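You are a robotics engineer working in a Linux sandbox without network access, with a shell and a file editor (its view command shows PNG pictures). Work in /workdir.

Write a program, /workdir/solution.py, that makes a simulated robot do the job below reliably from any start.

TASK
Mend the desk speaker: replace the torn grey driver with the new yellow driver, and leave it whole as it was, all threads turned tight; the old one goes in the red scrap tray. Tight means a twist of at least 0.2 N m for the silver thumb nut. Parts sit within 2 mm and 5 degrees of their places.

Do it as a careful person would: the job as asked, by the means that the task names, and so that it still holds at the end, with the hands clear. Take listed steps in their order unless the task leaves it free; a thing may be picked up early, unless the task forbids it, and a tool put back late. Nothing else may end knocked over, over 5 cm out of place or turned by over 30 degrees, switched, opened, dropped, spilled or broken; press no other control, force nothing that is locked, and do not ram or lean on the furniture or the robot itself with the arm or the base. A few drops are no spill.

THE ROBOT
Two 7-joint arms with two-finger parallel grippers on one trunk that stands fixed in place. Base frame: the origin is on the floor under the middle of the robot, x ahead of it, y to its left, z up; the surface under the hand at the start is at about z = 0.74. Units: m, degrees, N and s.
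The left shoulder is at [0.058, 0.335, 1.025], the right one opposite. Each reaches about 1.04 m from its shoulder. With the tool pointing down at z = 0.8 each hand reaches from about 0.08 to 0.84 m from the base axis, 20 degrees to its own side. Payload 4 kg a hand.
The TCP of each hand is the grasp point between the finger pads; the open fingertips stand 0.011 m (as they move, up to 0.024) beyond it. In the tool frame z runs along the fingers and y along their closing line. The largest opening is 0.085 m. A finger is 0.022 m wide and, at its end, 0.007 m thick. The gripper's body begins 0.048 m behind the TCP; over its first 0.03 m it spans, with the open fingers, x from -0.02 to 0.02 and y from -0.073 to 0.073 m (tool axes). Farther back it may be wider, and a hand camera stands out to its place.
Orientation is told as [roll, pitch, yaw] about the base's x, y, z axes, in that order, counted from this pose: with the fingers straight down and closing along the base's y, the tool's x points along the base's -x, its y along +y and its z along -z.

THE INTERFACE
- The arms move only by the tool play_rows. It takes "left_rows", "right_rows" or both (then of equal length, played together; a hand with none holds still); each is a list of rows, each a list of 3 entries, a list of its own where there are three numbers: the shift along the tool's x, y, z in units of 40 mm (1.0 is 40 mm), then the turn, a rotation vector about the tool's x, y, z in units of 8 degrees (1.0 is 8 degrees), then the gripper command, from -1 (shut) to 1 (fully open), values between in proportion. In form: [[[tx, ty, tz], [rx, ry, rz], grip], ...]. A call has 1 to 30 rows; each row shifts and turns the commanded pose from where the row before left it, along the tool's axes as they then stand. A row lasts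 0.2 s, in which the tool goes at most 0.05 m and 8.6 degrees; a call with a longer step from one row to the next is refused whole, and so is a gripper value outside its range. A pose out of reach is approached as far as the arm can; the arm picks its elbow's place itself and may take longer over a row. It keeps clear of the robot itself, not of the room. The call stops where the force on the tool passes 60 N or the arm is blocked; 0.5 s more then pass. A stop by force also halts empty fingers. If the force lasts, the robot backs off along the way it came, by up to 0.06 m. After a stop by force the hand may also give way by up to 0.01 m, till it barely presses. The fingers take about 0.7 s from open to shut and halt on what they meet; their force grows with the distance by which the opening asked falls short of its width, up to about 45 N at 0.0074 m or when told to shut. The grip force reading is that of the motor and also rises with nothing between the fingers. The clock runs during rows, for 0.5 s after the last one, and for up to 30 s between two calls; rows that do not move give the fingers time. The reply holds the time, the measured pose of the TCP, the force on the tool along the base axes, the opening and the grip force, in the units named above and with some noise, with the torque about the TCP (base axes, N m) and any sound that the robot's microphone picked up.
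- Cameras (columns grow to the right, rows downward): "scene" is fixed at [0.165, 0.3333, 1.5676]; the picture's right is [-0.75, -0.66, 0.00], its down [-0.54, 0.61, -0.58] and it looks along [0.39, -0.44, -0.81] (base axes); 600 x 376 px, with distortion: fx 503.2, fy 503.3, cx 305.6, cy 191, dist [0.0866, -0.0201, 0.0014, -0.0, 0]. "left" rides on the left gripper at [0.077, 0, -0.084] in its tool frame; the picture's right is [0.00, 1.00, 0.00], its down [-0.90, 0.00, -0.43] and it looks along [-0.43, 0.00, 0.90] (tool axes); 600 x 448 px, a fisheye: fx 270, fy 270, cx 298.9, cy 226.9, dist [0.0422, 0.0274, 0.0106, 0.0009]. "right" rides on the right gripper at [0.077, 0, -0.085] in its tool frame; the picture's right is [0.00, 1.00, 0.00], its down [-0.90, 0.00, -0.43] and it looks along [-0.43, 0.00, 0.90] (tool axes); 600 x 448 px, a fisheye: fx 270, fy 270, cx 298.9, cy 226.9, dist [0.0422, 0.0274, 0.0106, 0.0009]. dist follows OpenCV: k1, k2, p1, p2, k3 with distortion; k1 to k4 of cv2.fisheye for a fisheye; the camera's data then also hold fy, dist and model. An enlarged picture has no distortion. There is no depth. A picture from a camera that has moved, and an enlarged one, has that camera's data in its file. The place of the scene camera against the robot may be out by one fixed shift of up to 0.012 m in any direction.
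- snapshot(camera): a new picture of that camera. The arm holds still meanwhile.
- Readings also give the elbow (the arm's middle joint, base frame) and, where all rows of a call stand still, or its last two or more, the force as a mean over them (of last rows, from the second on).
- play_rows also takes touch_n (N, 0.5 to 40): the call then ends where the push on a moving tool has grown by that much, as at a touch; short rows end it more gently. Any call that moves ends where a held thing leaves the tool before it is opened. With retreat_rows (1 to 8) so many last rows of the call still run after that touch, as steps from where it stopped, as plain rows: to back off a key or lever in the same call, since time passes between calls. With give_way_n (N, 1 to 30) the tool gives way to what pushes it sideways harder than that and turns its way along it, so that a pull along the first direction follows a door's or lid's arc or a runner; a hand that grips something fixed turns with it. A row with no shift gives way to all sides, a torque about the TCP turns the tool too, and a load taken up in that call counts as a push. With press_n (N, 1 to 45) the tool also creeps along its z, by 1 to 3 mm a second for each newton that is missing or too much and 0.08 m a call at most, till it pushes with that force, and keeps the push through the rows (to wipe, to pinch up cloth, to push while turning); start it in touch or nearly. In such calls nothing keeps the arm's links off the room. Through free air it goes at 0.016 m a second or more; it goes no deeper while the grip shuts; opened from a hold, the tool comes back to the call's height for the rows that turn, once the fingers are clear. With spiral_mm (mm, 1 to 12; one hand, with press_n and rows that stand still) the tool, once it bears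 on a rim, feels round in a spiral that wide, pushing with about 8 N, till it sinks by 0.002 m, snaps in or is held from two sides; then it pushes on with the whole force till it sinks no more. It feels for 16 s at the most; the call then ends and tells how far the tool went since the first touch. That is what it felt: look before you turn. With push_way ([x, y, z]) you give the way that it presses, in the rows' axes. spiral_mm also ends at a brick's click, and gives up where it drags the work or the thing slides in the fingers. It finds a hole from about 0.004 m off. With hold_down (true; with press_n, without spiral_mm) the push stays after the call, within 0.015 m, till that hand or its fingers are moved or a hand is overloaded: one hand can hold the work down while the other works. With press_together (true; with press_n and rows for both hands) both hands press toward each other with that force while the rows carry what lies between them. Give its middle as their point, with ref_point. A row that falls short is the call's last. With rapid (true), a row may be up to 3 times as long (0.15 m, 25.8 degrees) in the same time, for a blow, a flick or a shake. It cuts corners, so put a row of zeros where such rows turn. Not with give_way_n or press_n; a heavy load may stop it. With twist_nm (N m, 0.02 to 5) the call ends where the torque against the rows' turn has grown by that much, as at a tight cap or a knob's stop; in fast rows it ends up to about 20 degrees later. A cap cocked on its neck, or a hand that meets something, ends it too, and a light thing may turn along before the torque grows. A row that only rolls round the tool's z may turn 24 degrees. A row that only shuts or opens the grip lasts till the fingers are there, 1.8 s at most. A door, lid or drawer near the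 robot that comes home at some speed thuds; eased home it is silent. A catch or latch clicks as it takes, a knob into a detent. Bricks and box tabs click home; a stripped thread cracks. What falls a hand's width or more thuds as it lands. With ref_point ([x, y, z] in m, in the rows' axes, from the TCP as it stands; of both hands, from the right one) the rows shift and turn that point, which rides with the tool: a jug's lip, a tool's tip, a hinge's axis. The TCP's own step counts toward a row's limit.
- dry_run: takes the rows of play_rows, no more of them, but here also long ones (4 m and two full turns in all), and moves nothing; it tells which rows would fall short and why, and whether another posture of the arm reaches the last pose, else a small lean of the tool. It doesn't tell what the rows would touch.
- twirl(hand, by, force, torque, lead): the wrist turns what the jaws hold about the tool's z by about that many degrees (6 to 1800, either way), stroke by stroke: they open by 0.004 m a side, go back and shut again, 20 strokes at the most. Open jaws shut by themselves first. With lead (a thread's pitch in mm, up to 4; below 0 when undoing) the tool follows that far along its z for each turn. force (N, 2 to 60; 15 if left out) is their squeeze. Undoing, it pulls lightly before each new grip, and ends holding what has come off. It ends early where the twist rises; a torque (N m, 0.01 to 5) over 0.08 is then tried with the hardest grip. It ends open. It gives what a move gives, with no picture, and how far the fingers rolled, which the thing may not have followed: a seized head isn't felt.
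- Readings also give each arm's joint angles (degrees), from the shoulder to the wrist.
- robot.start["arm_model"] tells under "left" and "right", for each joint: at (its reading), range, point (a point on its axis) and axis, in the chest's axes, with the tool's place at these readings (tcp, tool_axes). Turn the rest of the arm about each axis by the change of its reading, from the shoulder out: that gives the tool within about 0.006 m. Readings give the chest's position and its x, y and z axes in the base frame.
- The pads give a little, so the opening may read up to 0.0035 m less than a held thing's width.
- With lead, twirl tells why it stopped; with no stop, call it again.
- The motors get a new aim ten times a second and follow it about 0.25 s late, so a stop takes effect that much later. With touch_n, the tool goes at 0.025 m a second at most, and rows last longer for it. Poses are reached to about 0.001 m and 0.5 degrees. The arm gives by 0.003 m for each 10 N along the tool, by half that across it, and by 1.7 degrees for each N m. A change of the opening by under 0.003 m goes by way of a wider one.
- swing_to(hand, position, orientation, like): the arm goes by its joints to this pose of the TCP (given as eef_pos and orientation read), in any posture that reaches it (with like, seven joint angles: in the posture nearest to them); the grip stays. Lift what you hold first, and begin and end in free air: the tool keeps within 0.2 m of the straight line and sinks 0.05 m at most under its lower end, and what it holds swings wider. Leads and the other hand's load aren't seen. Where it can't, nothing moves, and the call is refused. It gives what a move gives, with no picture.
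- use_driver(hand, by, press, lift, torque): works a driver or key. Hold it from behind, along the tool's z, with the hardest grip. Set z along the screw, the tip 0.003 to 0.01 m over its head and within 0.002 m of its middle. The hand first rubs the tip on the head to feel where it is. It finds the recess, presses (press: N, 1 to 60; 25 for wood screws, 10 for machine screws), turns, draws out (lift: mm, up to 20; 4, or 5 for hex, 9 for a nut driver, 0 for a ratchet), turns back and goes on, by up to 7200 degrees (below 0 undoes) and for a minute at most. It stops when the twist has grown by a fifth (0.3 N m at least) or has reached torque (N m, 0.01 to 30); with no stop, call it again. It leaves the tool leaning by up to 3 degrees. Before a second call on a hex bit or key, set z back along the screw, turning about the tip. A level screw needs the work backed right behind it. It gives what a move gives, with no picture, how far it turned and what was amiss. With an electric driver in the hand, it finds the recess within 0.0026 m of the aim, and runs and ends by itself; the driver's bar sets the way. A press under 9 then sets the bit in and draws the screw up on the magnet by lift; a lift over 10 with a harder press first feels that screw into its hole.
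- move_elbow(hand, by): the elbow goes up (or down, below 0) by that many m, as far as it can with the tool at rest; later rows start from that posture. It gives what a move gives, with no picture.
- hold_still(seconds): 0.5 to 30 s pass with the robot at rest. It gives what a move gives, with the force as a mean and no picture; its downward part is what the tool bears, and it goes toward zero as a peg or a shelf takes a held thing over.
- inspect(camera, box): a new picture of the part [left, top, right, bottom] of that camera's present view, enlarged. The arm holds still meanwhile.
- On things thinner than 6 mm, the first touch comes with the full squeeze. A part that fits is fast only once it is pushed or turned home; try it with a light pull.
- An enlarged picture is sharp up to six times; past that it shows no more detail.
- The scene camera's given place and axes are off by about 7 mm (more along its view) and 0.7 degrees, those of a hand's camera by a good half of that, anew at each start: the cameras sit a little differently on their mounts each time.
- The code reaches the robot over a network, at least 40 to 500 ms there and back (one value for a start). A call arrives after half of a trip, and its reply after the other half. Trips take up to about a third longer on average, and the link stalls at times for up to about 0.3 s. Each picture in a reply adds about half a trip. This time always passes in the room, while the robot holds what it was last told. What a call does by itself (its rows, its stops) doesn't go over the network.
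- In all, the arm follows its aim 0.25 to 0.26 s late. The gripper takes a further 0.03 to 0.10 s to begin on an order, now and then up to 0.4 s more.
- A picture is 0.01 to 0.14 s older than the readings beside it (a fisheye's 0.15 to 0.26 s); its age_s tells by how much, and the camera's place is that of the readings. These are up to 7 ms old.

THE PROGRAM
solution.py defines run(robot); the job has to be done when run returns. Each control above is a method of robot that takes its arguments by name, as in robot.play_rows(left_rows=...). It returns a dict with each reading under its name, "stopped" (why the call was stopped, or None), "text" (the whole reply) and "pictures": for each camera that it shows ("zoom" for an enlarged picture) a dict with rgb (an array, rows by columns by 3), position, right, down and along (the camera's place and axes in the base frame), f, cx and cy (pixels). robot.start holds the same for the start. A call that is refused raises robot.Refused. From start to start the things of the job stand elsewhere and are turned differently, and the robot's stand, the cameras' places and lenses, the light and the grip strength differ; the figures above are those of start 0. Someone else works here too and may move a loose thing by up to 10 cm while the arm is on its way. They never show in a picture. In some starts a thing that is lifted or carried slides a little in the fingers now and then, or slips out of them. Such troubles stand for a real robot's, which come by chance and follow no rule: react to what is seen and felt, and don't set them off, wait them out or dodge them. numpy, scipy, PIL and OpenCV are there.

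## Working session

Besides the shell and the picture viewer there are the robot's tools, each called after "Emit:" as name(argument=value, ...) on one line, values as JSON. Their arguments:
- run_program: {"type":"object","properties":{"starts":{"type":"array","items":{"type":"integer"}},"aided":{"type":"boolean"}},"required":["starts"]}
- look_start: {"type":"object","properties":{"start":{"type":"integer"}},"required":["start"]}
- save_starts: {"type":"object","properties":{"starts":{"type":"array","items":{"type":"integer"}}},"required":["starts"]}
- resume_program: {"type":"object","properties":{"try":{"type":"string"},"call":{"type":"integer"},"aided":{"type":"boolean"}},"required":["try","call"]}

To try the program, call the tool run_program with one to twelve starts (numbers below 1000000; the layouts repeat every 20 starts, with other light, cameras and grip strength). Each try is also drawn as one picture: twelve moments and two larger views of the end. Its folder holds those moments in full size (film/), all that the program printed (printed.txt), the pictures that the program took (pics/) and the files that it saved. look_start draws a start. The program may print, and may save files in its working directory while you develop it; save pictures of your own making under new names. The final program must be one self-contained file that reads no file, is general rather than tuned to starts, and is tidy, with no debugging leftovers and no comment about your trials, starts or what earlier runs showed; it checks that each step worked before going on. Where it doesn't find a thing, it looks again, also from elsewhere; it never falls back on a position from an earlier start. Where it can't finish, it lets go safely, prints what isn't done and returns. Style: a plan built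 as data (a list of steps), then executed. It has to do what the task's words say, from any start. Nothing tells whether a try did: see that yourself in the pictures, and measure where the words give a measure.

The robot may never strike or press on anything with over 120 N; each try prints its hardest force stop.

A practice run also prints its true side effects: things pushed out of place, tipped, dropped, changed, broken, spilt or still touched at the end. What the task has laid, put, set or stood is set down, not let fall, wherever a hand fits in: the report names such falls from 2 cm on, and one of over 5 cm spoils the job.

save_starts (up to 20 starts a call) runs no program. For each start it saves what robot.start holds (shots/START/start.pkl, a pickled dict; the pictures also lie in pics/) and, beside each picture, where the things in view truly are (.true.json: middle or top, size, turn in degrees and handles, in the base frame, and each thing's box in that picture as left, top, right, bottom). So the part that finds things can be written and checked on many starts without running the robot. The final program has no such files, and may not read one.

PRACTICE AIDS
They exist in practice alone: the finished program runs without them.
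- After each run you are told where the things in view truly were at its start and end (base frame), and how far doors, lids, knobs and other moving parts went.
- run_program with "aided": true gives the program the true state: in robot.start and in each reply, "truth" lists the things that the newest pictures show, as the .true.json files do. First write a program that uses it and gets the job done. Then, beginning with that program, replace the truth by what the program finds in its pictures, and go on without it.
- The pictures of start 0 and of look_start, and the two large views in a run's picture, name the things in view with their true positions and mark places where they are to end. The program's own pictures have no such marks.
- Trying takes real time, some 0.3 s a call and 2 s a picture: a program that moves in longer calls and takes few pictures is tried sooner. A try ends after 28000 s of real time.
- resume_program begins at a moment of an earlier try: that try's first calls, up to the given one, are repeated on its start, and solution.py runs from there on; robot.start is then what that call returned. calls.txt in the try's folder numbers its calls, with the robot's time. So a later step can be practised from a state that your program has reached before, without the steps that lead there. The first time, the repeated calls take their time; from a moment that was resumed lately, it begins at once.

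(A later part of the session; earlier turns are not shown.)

```bash
cd /workdir && ls -la . src dev runs && cat src/a_core.py
```

```text
.:
total 52
drwxr-xr-x  8 agent agent  4096 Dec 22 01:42 .
drwxr-xr-x 22 root  root   4096 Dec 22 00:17 ..
drwxr-xr-x  2 agent agent  4096 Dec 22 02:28 dev
drwxr-xr-x  2 agent agent  4096 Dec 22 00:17 pics
drwxr-xr-x 16 agent agent  4096 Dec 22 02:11 runs
drwxr-xr-x 42 agent agent  4096 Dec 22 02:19 shots
-rw-r--r--  1 agent agent 18851 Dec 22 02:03 solution.py
drwxr-xr-x  2 agent agent  4096 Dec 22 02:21 src
drwxr-xr-x  3 agent agent  4096 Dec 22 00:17 start0

dev:
total 132
drwxr-xr-x 2 agent agent  4096 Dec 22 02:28 .
drwxr-xr-x 8 agent agent  4096 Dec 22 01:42 ..
-rw-r--r-- 1 agent agent  2899 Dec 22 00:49 base.py
-rw-r--r-- 1 agent agent 10124 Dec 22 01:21 exp007.py
-rw-r--r-- 1 agent agent  5100 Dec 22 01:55 exp010.py
-rw-r--r-- 1 agent agent  5385 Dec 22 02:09 exp012.py
-rw-r--r-- 1 agent agent  3562 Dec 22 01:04 fit0.py
-rw-r--r-- 1 agent agent  1903 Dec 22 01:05 fit1.py
-rw-r--r-- 1 agent agent  1922 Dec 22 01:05 fit2.py
-rw-r--r-- 1 agent agent  1626 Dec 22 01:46 hook.py
-rw-r--r-- 1 agent agent  2128 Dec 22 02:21 lib.py
-rw-r--r-- 1 agent agent  7521 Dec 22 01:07 mech.py
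-rw-r--r-- 1 agent agent   780 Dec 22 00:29 mont.py
-rw-r--r-- 1 agent agent   561 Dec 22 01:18 pk.py
-rw-r--r-- 1 agent agent   966 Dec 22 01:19 swivel.py
-rw-r--r-- 1 agent agent  1087 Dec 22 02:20 t_col.py
-rw-r--r-- 1 agent agent   555 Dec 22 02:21 t_col2.py
-rw-r--r-- 1 agent agent  2909 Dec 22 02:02 t_dims.py
-rw-r--r-- 1 agent agent  2258 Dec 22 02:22 t_dims2.py
-rw-r--r-- 1 agent agent  3346 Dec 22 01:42 t_fit.py
-rw-r--r-- 1 agent agent  1465 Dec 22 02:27 t_hand.py
-rw-r--r-- 1 agent agent  1491 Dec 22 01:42 t_joint.py
-rw-r--r-- 1 agent agent   606 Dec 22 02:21 t_search.py
-rw-r--r-- 1 agent agent  1362 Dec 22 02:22 t_search2.py
-rw-r--r-- 1 agent agent  2102 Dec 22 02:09 t_stats.py
-rw-r--r-- 1 agent agent   847 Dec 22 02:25 t_wall.py
-rw-r--r-- 1 agent agent  1389 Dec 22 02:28 t_z.py
-rw-r--r-- 1 agent agent  1252 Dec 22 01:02 topdown.py

runs:
total 64
drwxr-xr-x 16 agent agent 4096 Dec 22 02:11 .
drwxr-xr-x  8 agent agent 4096 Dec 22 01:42 ..
drwxr-xr-x  4 agent agent 4096 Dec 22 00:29 002_start0
drwxr-xr-x  4 agent agent 4096 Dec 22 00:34 003_start0
drwxr-xr-x  4 agent agent 4096 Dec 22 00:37 004_start10
drwxr-xr-x  4 agent agent 4096 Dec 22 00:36 004_start7
drwxr-xr-x  4 agent agent 4096 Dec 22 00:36 004_start8
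drwxr-xr-x  4 agent agent 4096 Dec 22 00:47 005_start0
drwxr-xr-x  4 agent agent 4096 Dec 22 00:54 006_start0
drwxr-xr-x  4 agent agent 4096 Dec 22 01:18 007_start0
drwxr-xr-x  4 agent agent 4096 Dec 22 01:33 008_start0
drwxr-xr-x  4 agent agent 4096 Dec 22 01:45 009_start0
drwxr-xr-x  4 agent agent 4096 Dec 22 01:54 010_start0
drwxr-xr-x  4 agent agent 4096 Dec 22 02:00 011_start0
drwxr-xr-x  4 agent agent 4096 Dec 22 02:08 012_start0
drwxr-xr-x  3 agent agent 4096 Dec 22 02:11 013_start8

src:
total 28
drwxr-xr-x 2 agent agent 4096 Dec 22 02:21 .
drwxr-xr-x 8 agent agent 4096 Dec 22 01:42 ..
-rw-r--r-- 1 agent agent 7788 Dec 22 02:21 a_core.py
-rw-r--r-- 1 agent agent 4087 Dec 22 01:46 b_hand.py
-rw-r--r-- 1 agent agent 5356 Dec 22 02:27 c_find.py
from dataclasses import dataclass

import cv2
import numpy as np
from scipy.spatial.transform import Rotation

TABLE = 0.74
SHOULDER = np.array([0.058, -0.335])
TOOL_DOWN = np.diag([-1.0, 1.0, -1.0])


def turned(yaw, pitch=0.0, roll=0.0):
    return Rotation.from_euler("xyz", [roll, pitch, yaw], degrees=True).as_matrix()


def heading(degrees):
    return np.array([np.cos(np.radians(degrees)), np.sin(np.radians(degrees))])


def nearest(angle, to, period=360.0):
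    """The angle, shifted by whole periods to lie closest to another."""
    return to + (angle - to + period / 2) % period - period / 2


def bearing(xy):
    """Direction of a place as seen from the right shoulder."""
    return np.degrees(np.arctan2(xy[1] - SHOULDER[1], xy[0] - SHOULDER[0]))


def fingertip(gap):
    """How far the fingertips stand beyond the TCP at an opening."""
    return np.interp(gap, [0, 0.024, 0.04, 0.058, 0.07, 0.085], [0.024, 0.0238, 0.0224, 0.0194, 0.0162, 0.0109])


# ---------------------------------------------------------------- outlines

def circle(radius, top, bottom=None, centre=(0, 0), hole=False, count=48):
    """Outline points as rows of x, y, normal x, normal y, top height, bottom height."""
    normal = heading(np.arange(count) * 360 / count).T
    heights = np.tile([top, top if bottom is None else bottom], (count, 1))
    return np.hstack([normal * radius + centre, -normal if hole else normal, heights])


def oblong(length, width, corner, top, bottom, count=24):
    rows = []
    for sign in (1, -1):
        for t in np.linspace(-1, 1, count):
            rows.append([sign * length / 2, t * (width / 2 - corner), sign, 0, top, bottom])
            rows.append([t * (length / 2 - corner), sign * width / 2, 0, sign, top, bottom])
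    return np.array(rows)


# ---------------------------------------------------------------- pictures

class View:
    """A picture of the hand camera, with the hand as it then stood."""

    def __init__(self, picture, tcp, tool, gap):
        self.data, self.tcp, self.tool, self.gap = picture, tcp, tool, gap
        self.rgb = cv2.GaussianBlur(picture["rgb"].astype(np.float32), (0, 0), 0.8)
        self.position = np.array(picture["position"])
        self.axes = Rotation.from_matrix(np.column_stack([picture[k] for k in ("right", "down", "along")])).as_matrix()

    def eye(self, mount):
        return self.position + self.axes @ mount[:3]

    def project(self, points, mount):
        d = self.data
        local = (points - self.eye(mount)) @ (self.axes @ turned(mount[5], mount[4], mount[3]))
        if d.get("model") == "fisheye":
            radius = np.maximum(np.hypot(local[..., 0], local[..., 1]), 1e-9)
            angle = np.arctan2(radius, local[..., 2])
            scale = angle * np.polyval([*d["dist"][::-1], 1], angle ** 2) / radius
        else:
            scale = 1 / np.maximum(local[..., 2], 1e-3)
        return local[..., :2] * scale[..., None] * [d["f"], d.get("fy", d["f"])] + [d["cx"], d["cy"]]

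    def shows(self, points, mount):
        """Which points lie in the picture and aren't behind the hand."""
        pixels = self.project(points, mount)
        seen = ((pixels > 4) & (pixels < np.array(self.rgb.shape[1::-1]) - 5)).all(-1)
        if self.data.get("model") == "fisheye":
            seen &= np.linalg.norm(pixels - [self.data["cx"], self.data["cy"]], axis=-1) < 0.95 * self.data["f"]
        eye = (self.eye(mount) - self.tcp) @ self.tool
        ray = (points - self.tcp) @ self.tool - eye
        for face in (0.013, 0.0, -0.013):
            share = (face - eye[0]) / np.minimum(ray[..., 0], -1e-9)
            side = abs(eye[1] + share * ray[..., 1]) - self.gap / 2
            back = fingertip(self.gap) - eye[2] - share * ray[..., 2]
            finger = (back > -0.002) & (side > -0.002) & (side < 0.011 + np.maximum(0.25 * back, 1.6 * back - 0.03))
            seen &= ~((share < 1) & (finger | (back > fingertip(self.gap) + 0.042)))
        return seen

    def sample(self, pixels):
        pixels = pixels.astype(np.float32)
        return cv2.remap(self.rgb, pixels[..., 0], pixels[..., 1], cv2.INTER_LINEAR, borderMode=cv2.BORDER_REPLICATE)


def placed(points, pose):
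    """Points of a thing in the base frame; a pose is x, y, z, roll, pitch, yaw."""
    return points @ turned(pose[5], pose[4], pose[3]).T + pose[:3]


def find_edges(view, outline, pose, mount, reach):
    """For each outline point in view, the strongest colour step across the silhouette within reach."""
    flat = np.zeros(len(outline))
    normal = np.column_stack([outline[:, 2:4], flat])
    points = outline[:, [0, 1, 4]]
    eye = (view.eye(mount) - pose[:3]) @ turned(pose[5], pose[4], pose[3])
    points[:, 2] = np.where(((eye - points) * normal).sum(1) > 0, outline[:, 5], outline[:, 4])
    keep = ~np.isnan(points[:, 2])
    points, normal = points[keep], normal[keep]
    keep = view.shows(placed(points, pose), mount)
    points, normal = points[keep], normal[keep]
    if len(points) < 4:
        return None
    pixels = view.project(placed(points, pose), mount)
    tangent = view.project(placed(points + 1e-4 * np.cross([0, 0, 1], normal), pose), mount) - pixels
    across = tangent[:, ::-1] * [1, -1] / np.linalg.norm(tangent, axis=1, keepdims=True)
    scale = np.median(np.linalg.norm(tangent, axis=1)) / 1e-4
    half = int(np.ceil(2 * reach * scale)) + 3
    steps = np.arange(-half, half + 1) * 0.5
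    profile = view.sample(pixels[:, None] + steps[None, :, None] * across[:, None])
    contrast = np.linalg.norm(profile[:, 4:] - profile[:, :-4], axis=2)
    steps = steps[2:-2]
    best = np.clip((contrast * (1 - 0.3 * (steps / steps[-1]) ** 2)).argmax(1), 1, len(steps) - 2)
    before, peak, after = (contrast[np.arange(len(best)), best + k] for k in (-1, 0, 1))
    shift = steps[best] + 0.25 * np.clip((before - after) / np.minimum(before - 2 * peak + after, -1e-6), -2, 2)
    sharp = (peak > 5) & (peak > 0.98 * np.maximum(before, after))
    return points, pixels + shift[:, None] * across, across, sharp, scale


def fit(views, outline, pose, spread, mount, mount_spread=(0,) * 6, reaches=(0.004, 0.002, 0.001)):
    """Lay an outline on the edges in the views.

    The spreads say how far each number of the pose and of the camera's mount may be off.
    Gives the pose, the mount and the share of the outline that lies on an edge.
    """
    prior = np.array([*pose, *mount], float)
    sigma = np.array([*spread, *mount_spread], float)
    state, free, share = prior.copy(), np.flatnonzero(sigma), 0.0
    for reach in reaches:
        found = [(view, find_edges(view, outline, state[:6], state[6:], reach)) for view in views]
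        found = [(view, *edges) for view, edges in found if edges]
        if not found:
            return prior[:6], prior[6:], 0.0

        def misfit(s):
            return np.concatenate([((view.project(placed(points, s[:6]), s[6:]) - pixels) * across).sum(1)
                                   for view, points, pixels, across, _, _ in found])

        sharp = np.concatenate([edges[4] for edges in found])
        width = max(0.35 * reach * np.mean([edges[5] for edges in found]), 0.6)
        miss = misfit(state)
        slope = np.column_stack([(misfit(state + np.eye(12)[k] * sigma[k] * 1e-3) - miss) * 1e3 for k in free])
        offset, step = (state - prior)[free] / sigma[free], np.zeros(len(free))
        for softness in (2, 1.5, 1, 1, 1, 1):
            weight = sharp / (1 + ((miss + slope @ step) / (width * softness)) ** 2) / (2 * width) ** 2
            step = -np.linalg.solve(slope.T * weight @ slope + np.eye(len(free)), slope.T * weight @ miss + offset)
        state[free] += step * sigma[free]
        share = np.mean(sharp & (abs(misfit(state)) < 1.2))
    return state[:6], state[6:], share
```

```bash
cd /workdir && cat src/b_hand.py src/c_find.py dev/hook.py dev/lib.py
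```

```text
# ---------------------------------------------------------------- the hand

class Hand:
    """Turns poses into rows, and keeps track of where the arm was last told to be."""

    def __init__(self, robot, side):
        self.robot, self.side, self.reply = robot, side, robot.start
        self.aim, self.axes = self.position, self.tool
        self.yaw, self.lean, self.opening = self.read("orientation")[2], 0.0, self.gap

    def read(self, name):
        return self.reply[f"{self.side}_{name}"]

    @property
    def position(self):
        return np.array(self.read("eef_pos"))

    @property
    def tool(self):
        return turned(*self.read("orientation")[::-1]) @ TOOL_DOWN

    @property
    def gap(self):
        return self.read("finger_gap")

    def row(self, aim, axes):
        shift = self.axes.T @ (aim - self.aim) / 0.04
        turn = Rotation.from_matrix(self.axes.T @ axes).as_rotvec(degrees=True) / 8
        self.aim, self.axes = aim, axes
        return [shift.tolist(), turn.tolist(), float(np.clip(self.opening / 0.0425 - 1, -1, 1))]

    def wait(self, count=1, opening=None):
        """Rows that stand still; the first one may work the fingers."""
        if opening is not None:
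            self.opening = opening
        return [[[0, 0, 0], [0, 0, 0], self.row(self.aim, self.axes)[2]]] * count

    def line(self, xy=None, z=None, yaw=None, lean=None, step=0.045):
        """Rows along a straight line; what is left out stays as it is."""
        start = np.array([*self.aim, self.yaw, self.lean])
        wanted = [*(self.aim[:2] if xy is None else xy[:2]), z, yaw, lean]
        end = np.array([old if new is None else new for old, new in zip(start, wanted)])
        count = int(np.ceil(max(np.linalg.norm(end[:3] - start[:3]) / step, np.hypot(*(end - start)[3:]) / 7.5, 1)))
        self.yaw, self.lean = end[3:]
        return [self.row(s[:3], turned(s[3], s[4]) @ TOOL_DOWN) for s in np.linspace(start, end, count + 1)[1:]]

    def roll(self, yaw, rise=0.0, step=23.5):
        """Rows that only turn the tool about its own axis and follow a thread along it."""
        count = int(np.ceil(max(abs(yaw - self.yaw) / step, 1)))
        spin = Rotation.from_euler("z", (self.yaw - yaw) / count, degrees=True).as_matrix()
        self.yaw = yaw
        return [self.row(self.aim - self.axes[:, 2] * rise / count, self.axes @ spin) for _ in range(count)]

    def play(self, rows, trust=0.3, **options):
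        """Play the rows. Gives the reason why they didn't run to their end, or None."""
        for first in range(0, len(rows), 30):
            self.reply = self.robot.play_rows(**{f"{self.side}_rows": rows[first:first + 30]}, **options)
            if self.reply["stopped"]:
                break
        stop = self.reply["stopped"]
        askew = Rotation.from_matrix(self.tool @ self.axes.T).magnitude() > np.radians(5)
        if not stop and (askew or np.linalg.norm(self.position - self.aim) > 0.012):
            stop = "fell short"
        self.follow(1.0 if stop else trust)
        return stop

    def follow(self, trust):
        """Draw the tracked aim toward the measured pose."""
        error = Rotation.from_matrix(self.tool @ self.axes.T).as_rotvec()
        self.aim = self.aim + trust * (self.position - self.aim)
        self.axes = Rotation.from_rotvec(trust * error).as_matrix() @ self.axes
        if trust == 1.0:
            self.yaw = self.measured_yaw()

    def measured_yaw(self):
        """The yaw with its whole turns, which the last wrist joint tells."""
        expected = bearing(self.position) - 170 + 1.15 * self.read("joint angles")[6]
        return nearest(self.read("orientation")[2], expected)

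    def view(self, box=None):
        """A picture from the hand: the whole fisheye, or an enlarged part of it."""
        if box is None:
            picture = self.robot.snapshot(camera=self.side)["pictures"][self.side]
        else:
            picture = self.robot.inspect(camera=self.side, box=list(box))["pictures"]["zoom"]
        return View(picture, self.position, self.tool, self.gap)
# ---------------------------------------------------------------- finding things

@dataclass(frozen=True, eq=False)
class Kind:
    """What a thing looks like from above, and how the fingers take it."""
    size: tuple          # length, width, height
    symmetry: int        # degrees after which it looks the same; 0 if it is round
    outline: np.ndarray  # its edges
    marks: tuple         # colours, each with the points where it shows
    grip: float = 0.0    # height of the fingertips over its underside


def ring(radius, centre=(0, 0)):
    return circle(radius, 0, centre=centre, count=12)[:, :2]


def frame(length, width):
    return oblong(length, width, 0.012, 0, 0, count=6)[:, :2]


def stud_holes(radius, top, bottom):
    return np.vstack([circle(radius, top, bottom, (x, 0), True, 16) for x in (-0.047, 0.047)])


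TWEETER = (0.071, 0.012)
CABINET = Kind((0.2, 0.11, 0.072), 360,
               np.vstack([oblong(0.2, 0.11, 0.01, 0.072, np.nan), circle(0.017, 0.0725, centre=TWEETER)]),
               (("pale", frame(0.186, 0.096)), ("not pale", frame(0.214, 0.124)),
                ("dark", ring(0.01, TWEETER)), ("pale", ring(0.024, TWEETER))))
TRAY = Kind((0.12, 0.12, 0.03), 90, oblong(0.12, 0.12, 0.015, 0.03, 0),
            (("red", frame(0.104, 0.104)), ("not red", frame(0.14, 0.14))))
NEW_DRIVER = Kind((0.056, 0.056, 0.036), 0, circle(0.0192, 0.0355),
                  (("yellow", ring(0.015)), ("not yellow", ring(0.023)), ("dark", ring(0.025)), ("some mat", ring(0.055))),
                  0.0308)
OLD_DRIVER = Kind((0.056, 0.056, 0.036), 0, np.vstack([circle(0.0192, 0.0355), circle(0.028, 0.036, np.nan)]),
                  (("grey", ring(0.015)), ("dark", ring(0.025)), ("not dark", ring(0.04))), 0.0308)
PLATE = Kind((0.122, 0.06, 0.004), 180,
             np.vstack([oblong(0.1224, 0.0604, 0.015, 0.004, 0, 12), circle(0.024, 0.004, 0, hole=True),
                        stud_holes(0.0036, 0.004, 0)]),
             (("dark", frame(0.112, 0.052)), ("not dark", frame(0.135, 0.073)), ("not dark", ring(0.017))), -0.0003)
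GRILLE = Kind((0.122, 0.057, 0.009), 180,
              np.vstack([oblong(0.1224, 0.0573, 0.015, 0.009, 0.009, 12), circle(0.0243, 0.009, count=24),
                         stud_holes(0.0035, 0.009, 0.009)]),
              (("grey", frame(0.112, 0.05)), ("not grey", frame(0.136, 0.072)), ("some pale", frame(0.1, 0.05))), 0.002)
WASHER = Kind((0.02, 0.02, 0.009), 0, circle(0.01, 0.009),
              (("red", ring(0.007)), ("not red", ring(0.014)), ("not red", ring(0.02))), 0.0015)
NUT = Kind((0.026, 0.026, 0.014), 0, np.vstack([circle(0.013, 0.014), circle(0.0033, 0.014, count=16)]),
           (("grey", ring(0.006)), ("grey", ring(0.0105)), ("not grey", ring(0.017)), ("mat", ring(0.03))), 0.002)


def chart(view, mount, points):
    """The colours that a view shows at these points, and which of them it shows at all."""
    def tints(rgb):
        log = np.log(rgb + 3)
        return log[..., 0] - log[..., 1], log[..., 2] - log[..., 1], rgb[..., 0]

    red, blue, light = tints(view.rgb[::4, ::4])
    blueish = (blue - red > 0.3) & (blue > 0.1)
    mat_blue, mat_light = (np.median((blue - red)[blueish]), np.median(light[blueish])) if blueish.any() else (0.55, 65)
    red, blue, light = tints(view.sample(view.project(points, mount)))
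    mat = blue - red > 0.45 * mat_blue
    grey = ~mat & (abs(red) < 0.3) & (blue > -0.4)
    pale = grey & (light > min(1.7 * mat_light, 170))
    return {"seen": view.shows(points, mount), "mat": mat, "bare": blue - red > 0.62 * mat_blue, "grey": grey, "pale": pale,
            "dark": grey & ~pale, "red": red > 0.65, "yellow": (blue < -0.75) & (red < 0.65)}


def search(view, mount, kind, around, reach, floor=TABLE):
    """Poses near a place at which a view shows the marks of a kind of thing, the best first, with their scores."""
    cell = np.clip(kind.size[0] / 40, 0.001, 0.003)
    margin = int(max(np.linalg.norm(points, axis=1).max() for _, points in kind.marks) / cell) + 1
    half = int(reach / cell)
    steps = np.arange(-half - margin, half + margin + 1) * cell
    grid = np.dstack(np.broadcast_arrays(around[0] + steps[:, None], around[1] + steps, floor + kind.size[2]))
    colours = chart(view, mount, grid)
    layers = [np.where(colours["seen"], 2 * (colours[name.split()[-1]] ^ name.startswith("not")), 1).astype(np.uint8)
              for name, _ in kind.marks]
    yaws, side = np.arange(0, kind.symmetry or 1, 5), 2 * half + 1
    scores = np.ones((len(yaws), side, side), np.float32)
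    for score, yaw in zip(scores, yaws):
        for layer, (name, points) in zip(layers, kind.marks):
            corners = np.round(points @ turned(yaw)[:2, :2].T / cell).astype(int) + margin
            hits = sum(layer[i:i + side, j:j + side] for i, j in corners) * np.float32(0.5 / len(points))
            score *= np.minimum(3 * hits, 1) if name.startswith("some") else hits
    best, found = cv2.GaussianBlur(scores.max(0), (0, 0), 1), []
    while best.max() > 0.3 and len(found) < 4:
        i, j = np.unravel_index(best.argmax(), best.shape)
        pose = [*grid[i + margin, j + margin, :2], floor, 0, 0, yaws[scores[:, i, j].argmax()]]
        found.append((np.array(pose, float), scores[:, i, j].max()))
        cv2.circle(best, (int(j), int(i)), int(0.8 * kind.size[1] / cell), 0, -1)
    return found


# ---- development hook
import pickle, sys
np.set_printoptions(precision=4, suppress=True, linewidth=170)
_N=[0]; _TRUTH=[[]]
class Spy:
    def __init__(s,r): s._r=r; s.start=r.start; s.Refused=r.Refused
    def __getattr__(s,k):
        f=getattr(s._r,k)
        def g(**kw):
            r=f(**kw); _N[0]+=1
            if r.get('truth'): _TRUTH[0]=r['truth']
            return r
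        return g
_play=Hand.play
def _play2(s,rows,trust=0.3,tag=None,**o):
    aim,axes=s.aim.copy(),s.axes.copy(); out=_play(s,rows,trust,**o); l=s.reply
    tag=tag or sys._getframe(1).f_code.co_name
    print('%3d %-10s %6.1f'%(_N[0],tag[:10],l['time']),s.position,'y%.0f'%s.yaw,'e',np.round((s.position-aim)*1e3,1),np.round(Rotation.from_matrix(s.tool@axes.T).as_rotvec(degrees=True),1),'F',s.read('ft_force'),'T',s.read('wrist_torque')[2],'g',s.gap,s.read('grasp_force'),'j7',s.read('joint angles')[6],'el',s.read('elbow')[1],'STOP '+out[8:110] if out else '',l.get('sound') or '')
    if out=='fell short': print(l['text'][l['text'].find('chest axes'):])
    return out
Hand.play=_play2
_view=Hand.view
def _view2(s,box=None,tag=None):
    v=_view(s,box); tag='%03d_%s'%(_N[0],tag or sys._getframe(1).f_code.co_name); v.name=tag; v.truth=_TRUTH[0]
    pickle.dump(dict(pic=v.data,truth=_TRUTH[0],last={k:x for k,x in s.reply.items() if k!='pictures'}),open('z_%s.pkl'%tag,'wb'))
    return v
Hand.view=_view2
def true_of(name,near=None):
    c=[t for t in _TRUTH[0] if name in t['name'] and 'centre' in t]
    if near is not None: c.sort(key=lambda t:np.linalg.norm(np.array(t['centre'][:2])-near[:2]))
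    return c[0] if c else None
import sys,os,json,glob,pickle,time
for f in sorted(glob.glob('/workdir/src/[a-d]_*.py')): exec(compile(open(f).read(),f,'exec'))
np.set_printoptions(precision=4, suppress=True, linewidth=170)
def load(f):
    d=pickle.load(open(f,'rb')); l=d['last']; o=l['right_orientation']
    v=View(d['pic'],np.array(l['right_eef_pos']),turned(o[2],o[1],o[0])@TOOL_DOWN,l['right_finger_gap']); v.truth=d['truth']; v.name=f.split('/')[-1][2:-4]; v.yaw=o[2]; v.extra=d
    return v
def truth(v,name,near=None):
    c=[t for t in v.truth if name in t['name'] and 'centre' in t]
    if near is not None: c.sort(key=lambda t:np.linalg.norm(np.array(t['centre'][:2])-near[:2]))
    return c[0] if c else None
def draw(v,outline,pose,mount,K=2,im=None):
    if im is None:
        im=cv2.resize(v.data['rgb'],None,fx=K,fy=K,interpolation=cv2.INTER_CUBIC); cv2.putText(im,v.name,(4,24),0,0.9,(0,255,0),2)
    e=find_edges(v,outline,pose,mount,0.001)
    if e:
        uv=v.project(placed(e[0],pose),mount)
        for a,b,n,s in zip(uv,e[1],e[2],e[3]):
            ok=s and abs((a-b)@n)<1.2
            cv2.circle(im,tuple(np.round(((a+.5)*K-.5)*8).astype(int)),12,(0,255,0) if ok else (255,0,255),-1,cv2.LINE_AA,3)
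    return im
def sheet(ims,cols=3,W=600,out='/tmp/m.png'):
    ims=[cv2.resize(i,(W,int(W*i.shape[0]/i.shape[1])),interpolation=cv2.INTER_AREA) for i in ims]
    H=max(i.shape[0] for i in ims); ims=[np.pad(i,((0,H-i.shape[0]),(0,0),(0,0))) for i in ims]
    while len(ims)%cols: ims.append(ims[0]*0)
    cv2.imwrite(out,np.vstack([np.hstack(ims[i:i+cols]) for i in range(0,len(ims),cols)])[...,::-1])
def things(s):
    T={}
    for c in('right','left','scene'):
        for t in json.load(open(f'/workdir/shots/{s}/pics/000_{c}.true.json'))['things']: T.setdefault(t['name'],t)
    return T
def startview(s,side='right'):
    d=pickle.load(open(f'/workdir/shots/{s}/start.pkl','rb')); o=d[side+'_orientation']
    v=View(d['pictures'][side],np.array(d[side+'_eef_pos']),turned(o[2],o[1],o[0])@TOOL_DOWN,d[side+'_finger_gap']); v.name=str(s); v.truth=list(things(s).values()); return v
STARTS=list(range(20))+list(range(100,120))
```

```bash
cd /workdir && cat dev/exp012.py; echo ------; cat dev/exp010.py; echo -----; cat dev/t_search.py dev/t_search2.py dev/t_z.py dev/t_hand.py
```

```text
CAB=np.vstack([oblong(.2,.11,.01,.072,np.nan),circle(.017,.0725,centre=(.071,.012))])
P={'nut':('silver thumb',.026,.014,.002,np.vstack([circle(.013,.014),circle(.0033,.014,count=16)])),'wash':('washer',.02,.009,.0015,circle(.01,.009)),
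   'grille':('grille',.057,.009,.002,np.vstack([oblong(.122,.058,.015,.009,.009),circle(.0037,.009,None,(.047,0),count=16),circle(.0037,.009,None,(-.047,0),count=16)])),'plate':('clamp',.06,.004,-.0003,oblong(.122,.06,.015,.004,0)),
   'new':('yellow driver',.056,.036,.0308,circle(.028,.036,np.nan)),'old':('grey driver',.056,.036,.0308,circle(.028,.036,np.nan))}
BOX=(150,80,450,380)
def run(robot):
    robot=Spy(robot); h=Hand(robot,'right'); h.yaw=h.measured_yaw()
    cab=np.array([.516,-.056,.74,0,0,-92.]); c=cab[:2].copy(); n=bearing(c)-180; V=[]
    cab=np.array([.5168,-.0573,.74,0,0,-92.26]); m=np.array([0.0012,0.0015,-0.0093,0.2412,-0.4395,0.2428])
    S=dict(cab=cab)
    def at(d): return S['cab'][:2]+d*heading(S['cab'][5])
    def relook(tag):
        v=h.view(BOX,tag); S['cab'],_,s=fit([v],CAB,S['cab'],[.003,.003,0,0,0,1.5],m,reaches=(.003,.0015,.001)); print('   cab',S['cab'],round(s,2),true_of('cabinet')['centre']); return v
    def pick(key,xy,z0,yaw,lean=0,usefit=True):
        name,w,ht,up,o=P[key]; zg=z0+up+fingertip(w); h.opening=w+.013
        h.play(h.line(z=max(.90,h.aim[2]))+h.line(xy,max(.90,zg+.05),yaw,lean)+h.line(z=zg+ht-up+.028)+h.wait(3),tag='above'); v=h.view(BOX,'table_'+key)
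        t=true_of(name,np.array(xy)); p0=np.array([*t['centre'][:2],z0,0,0,nearest(t['yaw'],yaw,180) if key in('grille','plate') else yaw])
        p,_,s=fit([v],o,p0,[.005,.005,0,0,0,3 if key in('grille','plate') else 0],m); print('   part',p,s,t['centre'],t['yaw'],t['tilt'])
        if not usefit: p=p0
        h.play(h.line(p[:2],h.aim[2]-.012,p[5])+h.line(z=zg,step=.005),touch_n=6,tag='down')
        h.play(h.wait(1,0),trust=0,tag='grip'); h.view(BOX,'grip_'+key)
        S['off']=((p[:3]-h.position)@h.tool)[0]; print('   off',S['off'])
        return up+fingertip(w)
    def setdown(key,xy,z0,yaw,drop):
        h.play(h.line(z=.93 if key=='old' else .90,step=.02)+h.line(xy,yaw=yaw,lean=0)+h.line(z=z0+drop+.008),tag='over')
        h.play(h.line(z=z0+drop-.005,step=.003),touch_n=3,tag='set')
        h.play(h.wait(1,P[key][1]+.012)+h.line(z=.90),tag='free')
    def insert(key,d,seat,yaw,drop,off=(0,0),release=True):
        name=P[key][0]; top=.852
        h.play(h.line(z=top+.008+drop,step=.03)+h.line(at(d),yaw=yaw,lean=0)+h.wait(3),tag='hover'); relook('hover_'+key); t=true_of(name,h.position); print('   held',t['centre'],t['yaw'],t['tilt'])
        if key in('grille','plate'): yaw=nearest(S['cab'][5],yaw,180)
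        h.play(h.line(at(d)+off,top+.003+drop if key!='new' else .818+drop,yaw)+h.wait(1),trust=.7,tag='fine')
        h.play(h.line(at(d)+off,step=.004)+h.line(z=seat+drop-.004,step=.004),touch_n=8,tag='insert'); print('   bottom at',h.position[2]-drop)
        if release:
            h.play(h.wait(1,P[key][1]+.012)+h.line(z=.90)+h.wait(2),tag='free'); relook('put_'+key); t=true_of(name,h.position); print('   put',t['centre'],t['yaw'],t['tilt'])
    def said(): 
        t=h.reply['text']; print('      >',t[t.find('hardest at'):][15:].replace('\n',' | '))
    def trial(key,d,yaw,drop,off,method,depth):
        print('==',key,off,method); top=.852
        h.play(h.line(z=top+.010+drop,step=.03)+h.line(at(d),yaw=yaw,lean=0)+h.wait(3),tag='hover'); relook('hover_'+key); t=true_of(P[key][0],h.position); print('   held',np.round(((np.array(t['centre'])-h.position)@h.tool)*1e3,1),t['tilt'])
        if key=='grille': yaw=nearest(S['cab'][5],yaw,180)
        xy=at(d)+np.array(off)*1e-3+S['off']*heading(yaw)
        h.play(h.line(xy,yaw=yaw)+h.line(z=top+.003+drop,step=.003)+h.wait(1),trust=.8,tag='fine')
        def down(f,**o):
            stop=h.play(h.line(h.aim if o.pop('here',0) else xy,depth+drop,step=.003),touch_n=f,tag='insert',**o); print('   bottom %.4f'%(h.position[2]-drop),np.round((h.position[:2]-at(d)-S['off']*heading(yaw))*1e3,1)); return stop
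        if method=='again':
            if down(5):
                for k in range(2):
                    if not down(6,here=1): break
        if method=='spiral':
            if down(4):
                h.play(h.wait(1),trust=1.0,press_n=6,spiral_mm=4,tag='spiral'); said(); print('   bottom %.4f'%(h.position[2]-drop),np.round((h.position[:2]-at(d)-S['off']*heading(yaw))*1e3,1))
        if method=='give':
            down(8,give_way_n=1); said(); h.follow(1.0)
    h.play(h.line(z=1.0))
    drop=pick('wash',[.439,-.24],.74,-190)
    for off,method in (((0,0),'again'),((1,0),'again'),((0,1),'give'),((0,1.8),'spiral'),((-2.5,0),'spiral')): trial('wash',-.071,-190,drop,off,method,.838)
    setdown('wash',[.439,-.24],.74,-190,drop)
    drop=pick('nut',[.389,-.22],.74,-200)
    for off,method in (((0,0),'again'),((0.7,0),'give'),((0,1.2),'spiral'),((-2,0),'spiral')): trial('nut',.023,-200,drop,off,method,.844)
    setdown('nut',[.389,-.22],.74,-200,drop)
    drop=pick('grille',[.387,.111],.74,-92)
    for off,method in (((0,0),'again'),((1,0),'again'),((0,1.8),'spiral'),((-2,0),'spiral')): trial('grille',-.024,-92,drop,off,method,.835)
    h.play(h.line(z=.90)+h.wait(3)); relook('end'); t=true_of('grille',h.position); print('   held',np.round(((np.array(t['centre'])-h.position)@h.tool)*1e3,1),t['tilt'])
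------
CAB=np.vstack([oblong(.2,.11,.01,.072,np.nan),circle(.017,.0725,centre=(.071,.012))])
P={'nut':('silver thumb',.026,.014,.002,circle(.013,.014,0)),'wash':('washer',.02,.009,.0015,circle(.01,.009,0)),
   'grille':('grille',.057,.009,.002,oblong(.122,.057,.015,.009,0)),'plate':('clamp',.06,.004,-.0003,oblong(.122,.06,.015,.004,0)),
   'new':('yellow driver',.056,.036,.0308,circle(.028,.036,np.nan)),'old':('grey driver',.056,.036,.0308,circle(.028,.036,np.nan))}
BOX=(150,80,450,380)
def run(robot):
    robot=Spy(robot); h=Hand(robot,'right'); h.yaw=h.measured_yaw()
    cab=np.array([.516,-.056,.74,0,0,-92.]); c=cab[:2].copy(); n=bearing(c)-180; V=[]
    cab=np.array([.5168,-.0573,.74,0,0,-92.26]); m=np.array([0.0012,0.0015,-0.0093,0.2412,-0.4395,0.2428])
    S=dict(cab=cab)
    def at(d): return S['cab'][:2]+d*heading(S['cab'][5])
    def relook(tag):
        v=h.view(BOX,tag); S['cab'],_,s=fit([v],CAB,S['cab'],[.003,.003,0,0,0,1.5],m,reaches=(.003,.0015,.001)); print('   cab',S['cab'],round(s,2),true_of('cabinet')['centre']); return v
    def pick(key,xy,z0,yaw,lean=0,usefit=True):
        name,w,ht,up,o=P[key]; zg=z0+up+fingertip(w); h.opening=w+.013
        h.play(h.line(z=max(.90,h.aim[2]))+h.line(xy,max(.90,zg+.05),yaw,lean)+h.line(z=zg+ht-up+.028)+h.wait(3),tag='above'); v=h.view(BOX,'table_'+key)
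        t=true_of(name,np.array(xy)); p0=np.array([*t['centre'][:2],z0,0,0,nearest(t['yaw'],yaw,180) if key in('grille','plate') else yaw])
        p,_,s=fit([v],o,p0,[.005,.005,0,0,0,3 if key in('grille','plate') else 0],m); print('   part',p,s,t['centre'],t['yaw'],t['tilt'])
        if not usefit: p=p0
        h.play(h.line(p[:2],h.aim[2]-.012,p[5])+h.line(z=zg,step=.005),touch_n=6,tag='down')
        h.play(h.wait(1,0),trust=0,tag='grip'); h.view(BOX,'grip_'+key)
        return up+fingertip(w)
    def setdown(key,xy,z0,yaw,drop):
        h.play(h.line(z=.93 if key=='old' else .90,step=.02)+h.line(xy,yaw=yaw,lean=0)+h.line(z=z0+drop+.008),tag='over')
        h.play(h.line(z=z0+drop-.005,step=.003),touch_n=3,tag='set')
        h.play(h.wait(1,P[key][1]+.012)+h.line(z=.90),tag='free')
    def insert(key,d,seat,yaw,drop,off=(0,0),release=True):
        name=P[key][0]; top=.852
        h.play(h.line(z=top+.008+drop,step=.03)+h.line(at(d),yaw=yaw,lean=0)+h.wait(3),tag='hover'); relook('hover_'+key); t=true_of(name,h.position); print('   held',t['centre'],t['yaw'],t['tilt'])
        if key in('grille','plate'): yaw=nearest(S['cab'][5],yaw,180)
        h.play(h.line(at(d)+off,top+.003+drop if key!='new' else .818+drop,yaw)+h.wait(1),trust=.7,tag='fine')
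        h.play(h.line(at(d)+off,step=.004)+h.line(z=seat+drop-.004,step=.004),touch_n=8,tag='insert'); print('   bottom at',h.position[2]-drop)
        if release:
            h.play(h.wait(1,P[key][1]+.012)+h.line(z=.90)+h.wait(2),tag='free'); relook('put_'+key); t=true_of(name,h.position); print('   put',t['centre'],t['yaw'],t['tilt'])
    h.play(h.line([.42,-.25],1.0,-190),tag='away')
    l=Hand(robot,'left'); l.measured_yaw=lambda:l.read('orientation')[2]; l.opening=.073
    tz=(turned(45,16)@TOOL_DOWN)[:,2]; g=np.array([.5995,.187,.763])-tz*(fingertip(.06)-.003)
    l.play(l.line(g-tz*.1,(g-tz*.1)[2],45,16)+l.line(g-tz*.03,(g-tz*.03)[2])); l.play(l.line(g,g[2],step=.005),touch_n=6); l.play(l.wait(1,0))
    l.play(l.line(z=.88)+l.line([.45,.1],.88,88,0)+l.line([.372,-.05])+l.line(z=.77)); l.play(l.line(z=.752,step=.003),touch_n=3); l.play(l.wait(1,.072)+l.line(z=.9)+l.line([.33,.42],1.08,0))
    drop=pick('old',at(-.024),.782,-92); setdown('old',[.47,.22],.74,-135,drop)
    drop=pick('new',[.542,-.27],.74,-190); insert('new',-.024,.782,-92,drop)
    drop=pick('plate',[.372,-.05],.74,-92); insert('plate',-.024,.818,-92,drop)
    drop=pick('grille',[.387,.111],.74,-92); insert('grille',-.024,.822,-92,drop)
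    drop=pick('wash',[.439,-.24],.74,-190); insert('wash',.023,.831,-190,drop)
    drop=pick('wash',[.439,-.29],.74,-190); insert('wash',-.071,.831,-190,drop,(.0018,0))
    drop=pick('nut',[.389,-.22],.74,-200); y0=bearing(at(.023))-100; insert('nut',.023,.846,y0,drop,release=False)
    xy=h.aim[:2].copy()
    h.play(h.roll(y0-250),press_n=3,trust=1.0,tag='start'); z=h.position[2]; h.view(BOX,'started'); print(true_of('silver thumb',h.position))
    if not h.play(h.line(z=z+.006,step=.002),touch_n=4,tag='pull'): print('not engaged')
    for k in range(12):
        h.play(h.wait(1,.034)+h.line(xy,z)+h.roll(y0)+h.wait(1,.0235),trust=.15,tag='back')
        z-=.0007
        stop=h.play(h.roll(y0-250,-.0007),trust=.15,twist_nm=.08,tag='stroke')
        if stop: print(h.reply['text']); break
    h.view(BOX,'seated'); print(true_of('silver thumb',h.position),true_of('cabinet'))
    h.play(h.wait(1,.034)+h.line(xy,z)+h.roll(y0-40)+h.wait(1,0),trust=.15,tag='back')
    for k in range(8):
        h.play(h.roll(h.yaw-4,step=2)+h.wait(2),trust=0,tag='tighten')
        if abs(h.read('wrist_torque')[2])>.4: break
    h.view(BOX,'tight'); print(true_of('silver thumb',h.position),true_of('cabinet'))
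    h.play(h.wait(1,.036)+h.line(z=.90)+h.wait(3),tag='free'); relook('end')
-----
from lib import *
m=np.zeros(6)
for s in STARTS:
    v=startview(s); out='%3d'%s
    for name,kind in (('cabinet',CABINET),('red scrap',TRAY),('yellow driver',NEW_DRIVER)):
        t0=time.time(); f=search(v,m,kind,[.5,-.17],.45); t=truth(v,name); out+=' | %.1fs'%(time.time()-t0)
        for p,sc in f[:2]:
            q,_,sh=fit([v],kind.outline,p,[.01,.01,0,0,0,4 if kind.symmetry else 0],m,reaches=(.008,.004,.002))
            out+=' [%.2f %.2f e%3.0f %3.0f]'%(sc,sh,np.linalg.norm(q[:2]-t['centre'][:2])*1e3 if t else -1,nearest(q[5]-t['yaw'],0,kind.symmetry) if kind.symmetry else 0)
    print(out)
from lib import *
m=np.array([0.0012,0.0015,-0.0093,0.2412,-0.4395,0.2428])
K={'nut':('silver thumb',NUT),'wash':('washer',WASHER),'grille':('grille',GRILLE),'plate':('clamp',PLATE),'new':('yellow driver',NEW_DRIVER),'old':('grey driver',OLD_DRIVER),'tray':('red scrap',TRAY)}
ims=[]
def go(v,key,reach,floor=TABLE,show=True):
    name,kind=K[key]; t=truth(v,name,v.tcp); t0=time.time()
    f=search(v,m,kind,v.tcp,reach,floor); out='%-18s %-6s %.2fs'%(v.name,key,time.time()-t0); im=None
    for p,sc in f:
        q,_,sh=fit([v],kind.outline,p,[.005,.005,0,0,0,4 if kind.symmetry else 0],m); t=truth(v,name,q)
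        out+=' [%.2f %.2f e%s %3.0f]'%(sc,sh,np.round((q[:2]-t['centre'][:2])*1e3,1) if t else -1,nearest(q[5]-t['yaw'],0,kind.symmetry) if kind.symmetry and t else 0)
        if sc>.5: im=draw(v,kind.outline,q,m,im=im)
    if im is not None and show: ims.append(im)
    print(out)
for f in sorted(glob.glob('../runs/01[02]_start0/z_*table*.pkl'))+sorted(glob.glob('../runs/007_start0/z_table*.pkl')):
    v=load(f); key=v.name.split('_')[-1].rstrip('AB'); go(v,key,.12,.782 if key=='old' else TABLE,'010' in f)
for n in ('overview','overview_zoom'):
  v=load('../runs/007_start0/z_%s.pkl'%n)
  for key in K: go(v,key,.35,show=key in('tray','old'))
for n in ('over_tray','tray'): go(load('../runs/007_start0/z_%s.pkl'%n),'tray',.12)
sheet(ims,4,450)
from lib import *
V=[load(f) for f in sorted(glob.glob('../runs/009_start0/z_*cal.pkl'))]
for v in V: print(v.name,v.tcp,v.yaw)
for top,L,W in ((.072,.2,.11),(.0705,.2,.11),(.0705,.2004,.1104),(.0705,.201,.111),(.0705,.199,.109)):
    O=np.vstack([oblong(L,W,.01,top,np.nan),circle(.017,top+.0005,centre=TWEETER)])
    p,m,s=fit(V,O,[.516,-.056,.74,0,0,-92],[.01,.01,0,0,0,3],np.zeros(6),[.004,.004,.006,.5,.5,.5],(.012,.008,.005,.003,.002,.001,.001))
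    r=np.concatenate([((v.project(placed(e[0],p),m)-e[1])*e[2]).sum(1)[e[3]] for v in V for e in [find_edges(v,O,p,m,.001)]])
    print(top,L,W,p,m,round(s,3),'mad',np.median(abs(r)).round(3))
    out=''
    for f,kind,z,name in [(f,k,z,n) for g,k,z,n in (('010*/z_*put_grille',GRILLE,.822,'grille'),('010*/z_*put_wash',GRILLE,.822,'grille'),('011*/z_004*',GRILLE,.822,'grille'),('010*/z_*put_plate',PLATE,.818,'clamp'),('010*/z_*put_new',NEW_DRIVER,.782,'yellow dr'),('010*/z_*table_new',NEW_DRIVER,.74,'yellow dr'),('010*/z_*table_grille',GRILLE,.74,'grille'),('010*/z_*table_plate',PLATE,.74,'clamp')) for f in glob.glob('../runs/'+g+'.pkl')]:
        v=load(f); t=truth(v,name,v.tcp); o=kind.outline
        if z==.822: o=o[:72]
        q,_,sh=fit([v],o,[*t['centre'][:2],z,0,0,t['yaw']],[.003,.003,.003,0,0,2*(kind.symmetry>0)],m,reaches=(.002,.001,.001)); out+='  %s %.1f (%.2f)'%(v.name[4:],(q[2]-z)*1e3,sh)
    print('    ',out)
from lib import *
m=np.array([0.0012,0.0015,-0.0093,0.2412,-0.4395,0.2428])
K={'nut':('silver thumb',NUT),'wash':('washer',WASHER),'grille':('grille',GRILLE),'plate':('clamp',PLATE),'new':('yellow driver',NEW_DRIVER),'old':('grey driver',OLD_DRIVER)}
ims=[]
for f in sorted(glob.glob('../runs/01[02]_start0/z_*.pkl')):
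    v=load(f); w=v.name.split('_')
    if len(w)<3 or w[1] not in('table','grip','hover'): continue
    name,kind=K[w[2]]; t=truth(v,name,v.tcp); drop=kind.grip+fingertip(kind.size[1])
    if w[1]=='table':
        z=.782 if w[2]=='old' else .74; p=np.array([*t['centre'][:2],z,0,0,t['yaw']]); P,_,s=fit([v],kind.outline,p,[.004,.004,.0015*(kind.symmetry>0),0,0,2*(kind.symmetry>0)],m); print(v.name,P,round(s,2)); continue
    if w[1]=='grip': hold=(np.array([*P[:2],z])-v.tcp)@v.tool; hold[1]=0; print('  hold',np.round(hold*1e3,1))
    p=np.array([*(v.tcp+v.tool@hold),0,0,v.yaw]); out='   %-18s'%v.name
    for sp in ([.003,.003,0,0,0,2*(kind.symmetry>0)],[.003,.003,.003,0,0,2*(kind.symmetry>0)],[.003,.003,.003,0,4,2*(kind.symmetry>0)]):
        q,_,s=fit([v],kind.outline,p,sp,m,reaches=(.002,.001,.001)); out+=' %s %4.1f %.2f |'%(np.array2string(((q[:3]-v.tcp)@v.tool-hold)*1e3,formatter={'float':lambda x:'%4.1f'%x}),q[4],s)
        if sp[4]==0 and sp[2]: im=draw(v,kind.outline,q,m)
    print(out,t['tilt']); ims.append(im[250:1100,300:900] if kind.symmetry else im[560:920,420:780])
sheet([cv2.resize(i,(300,300)) for i in ims],7,260)
```

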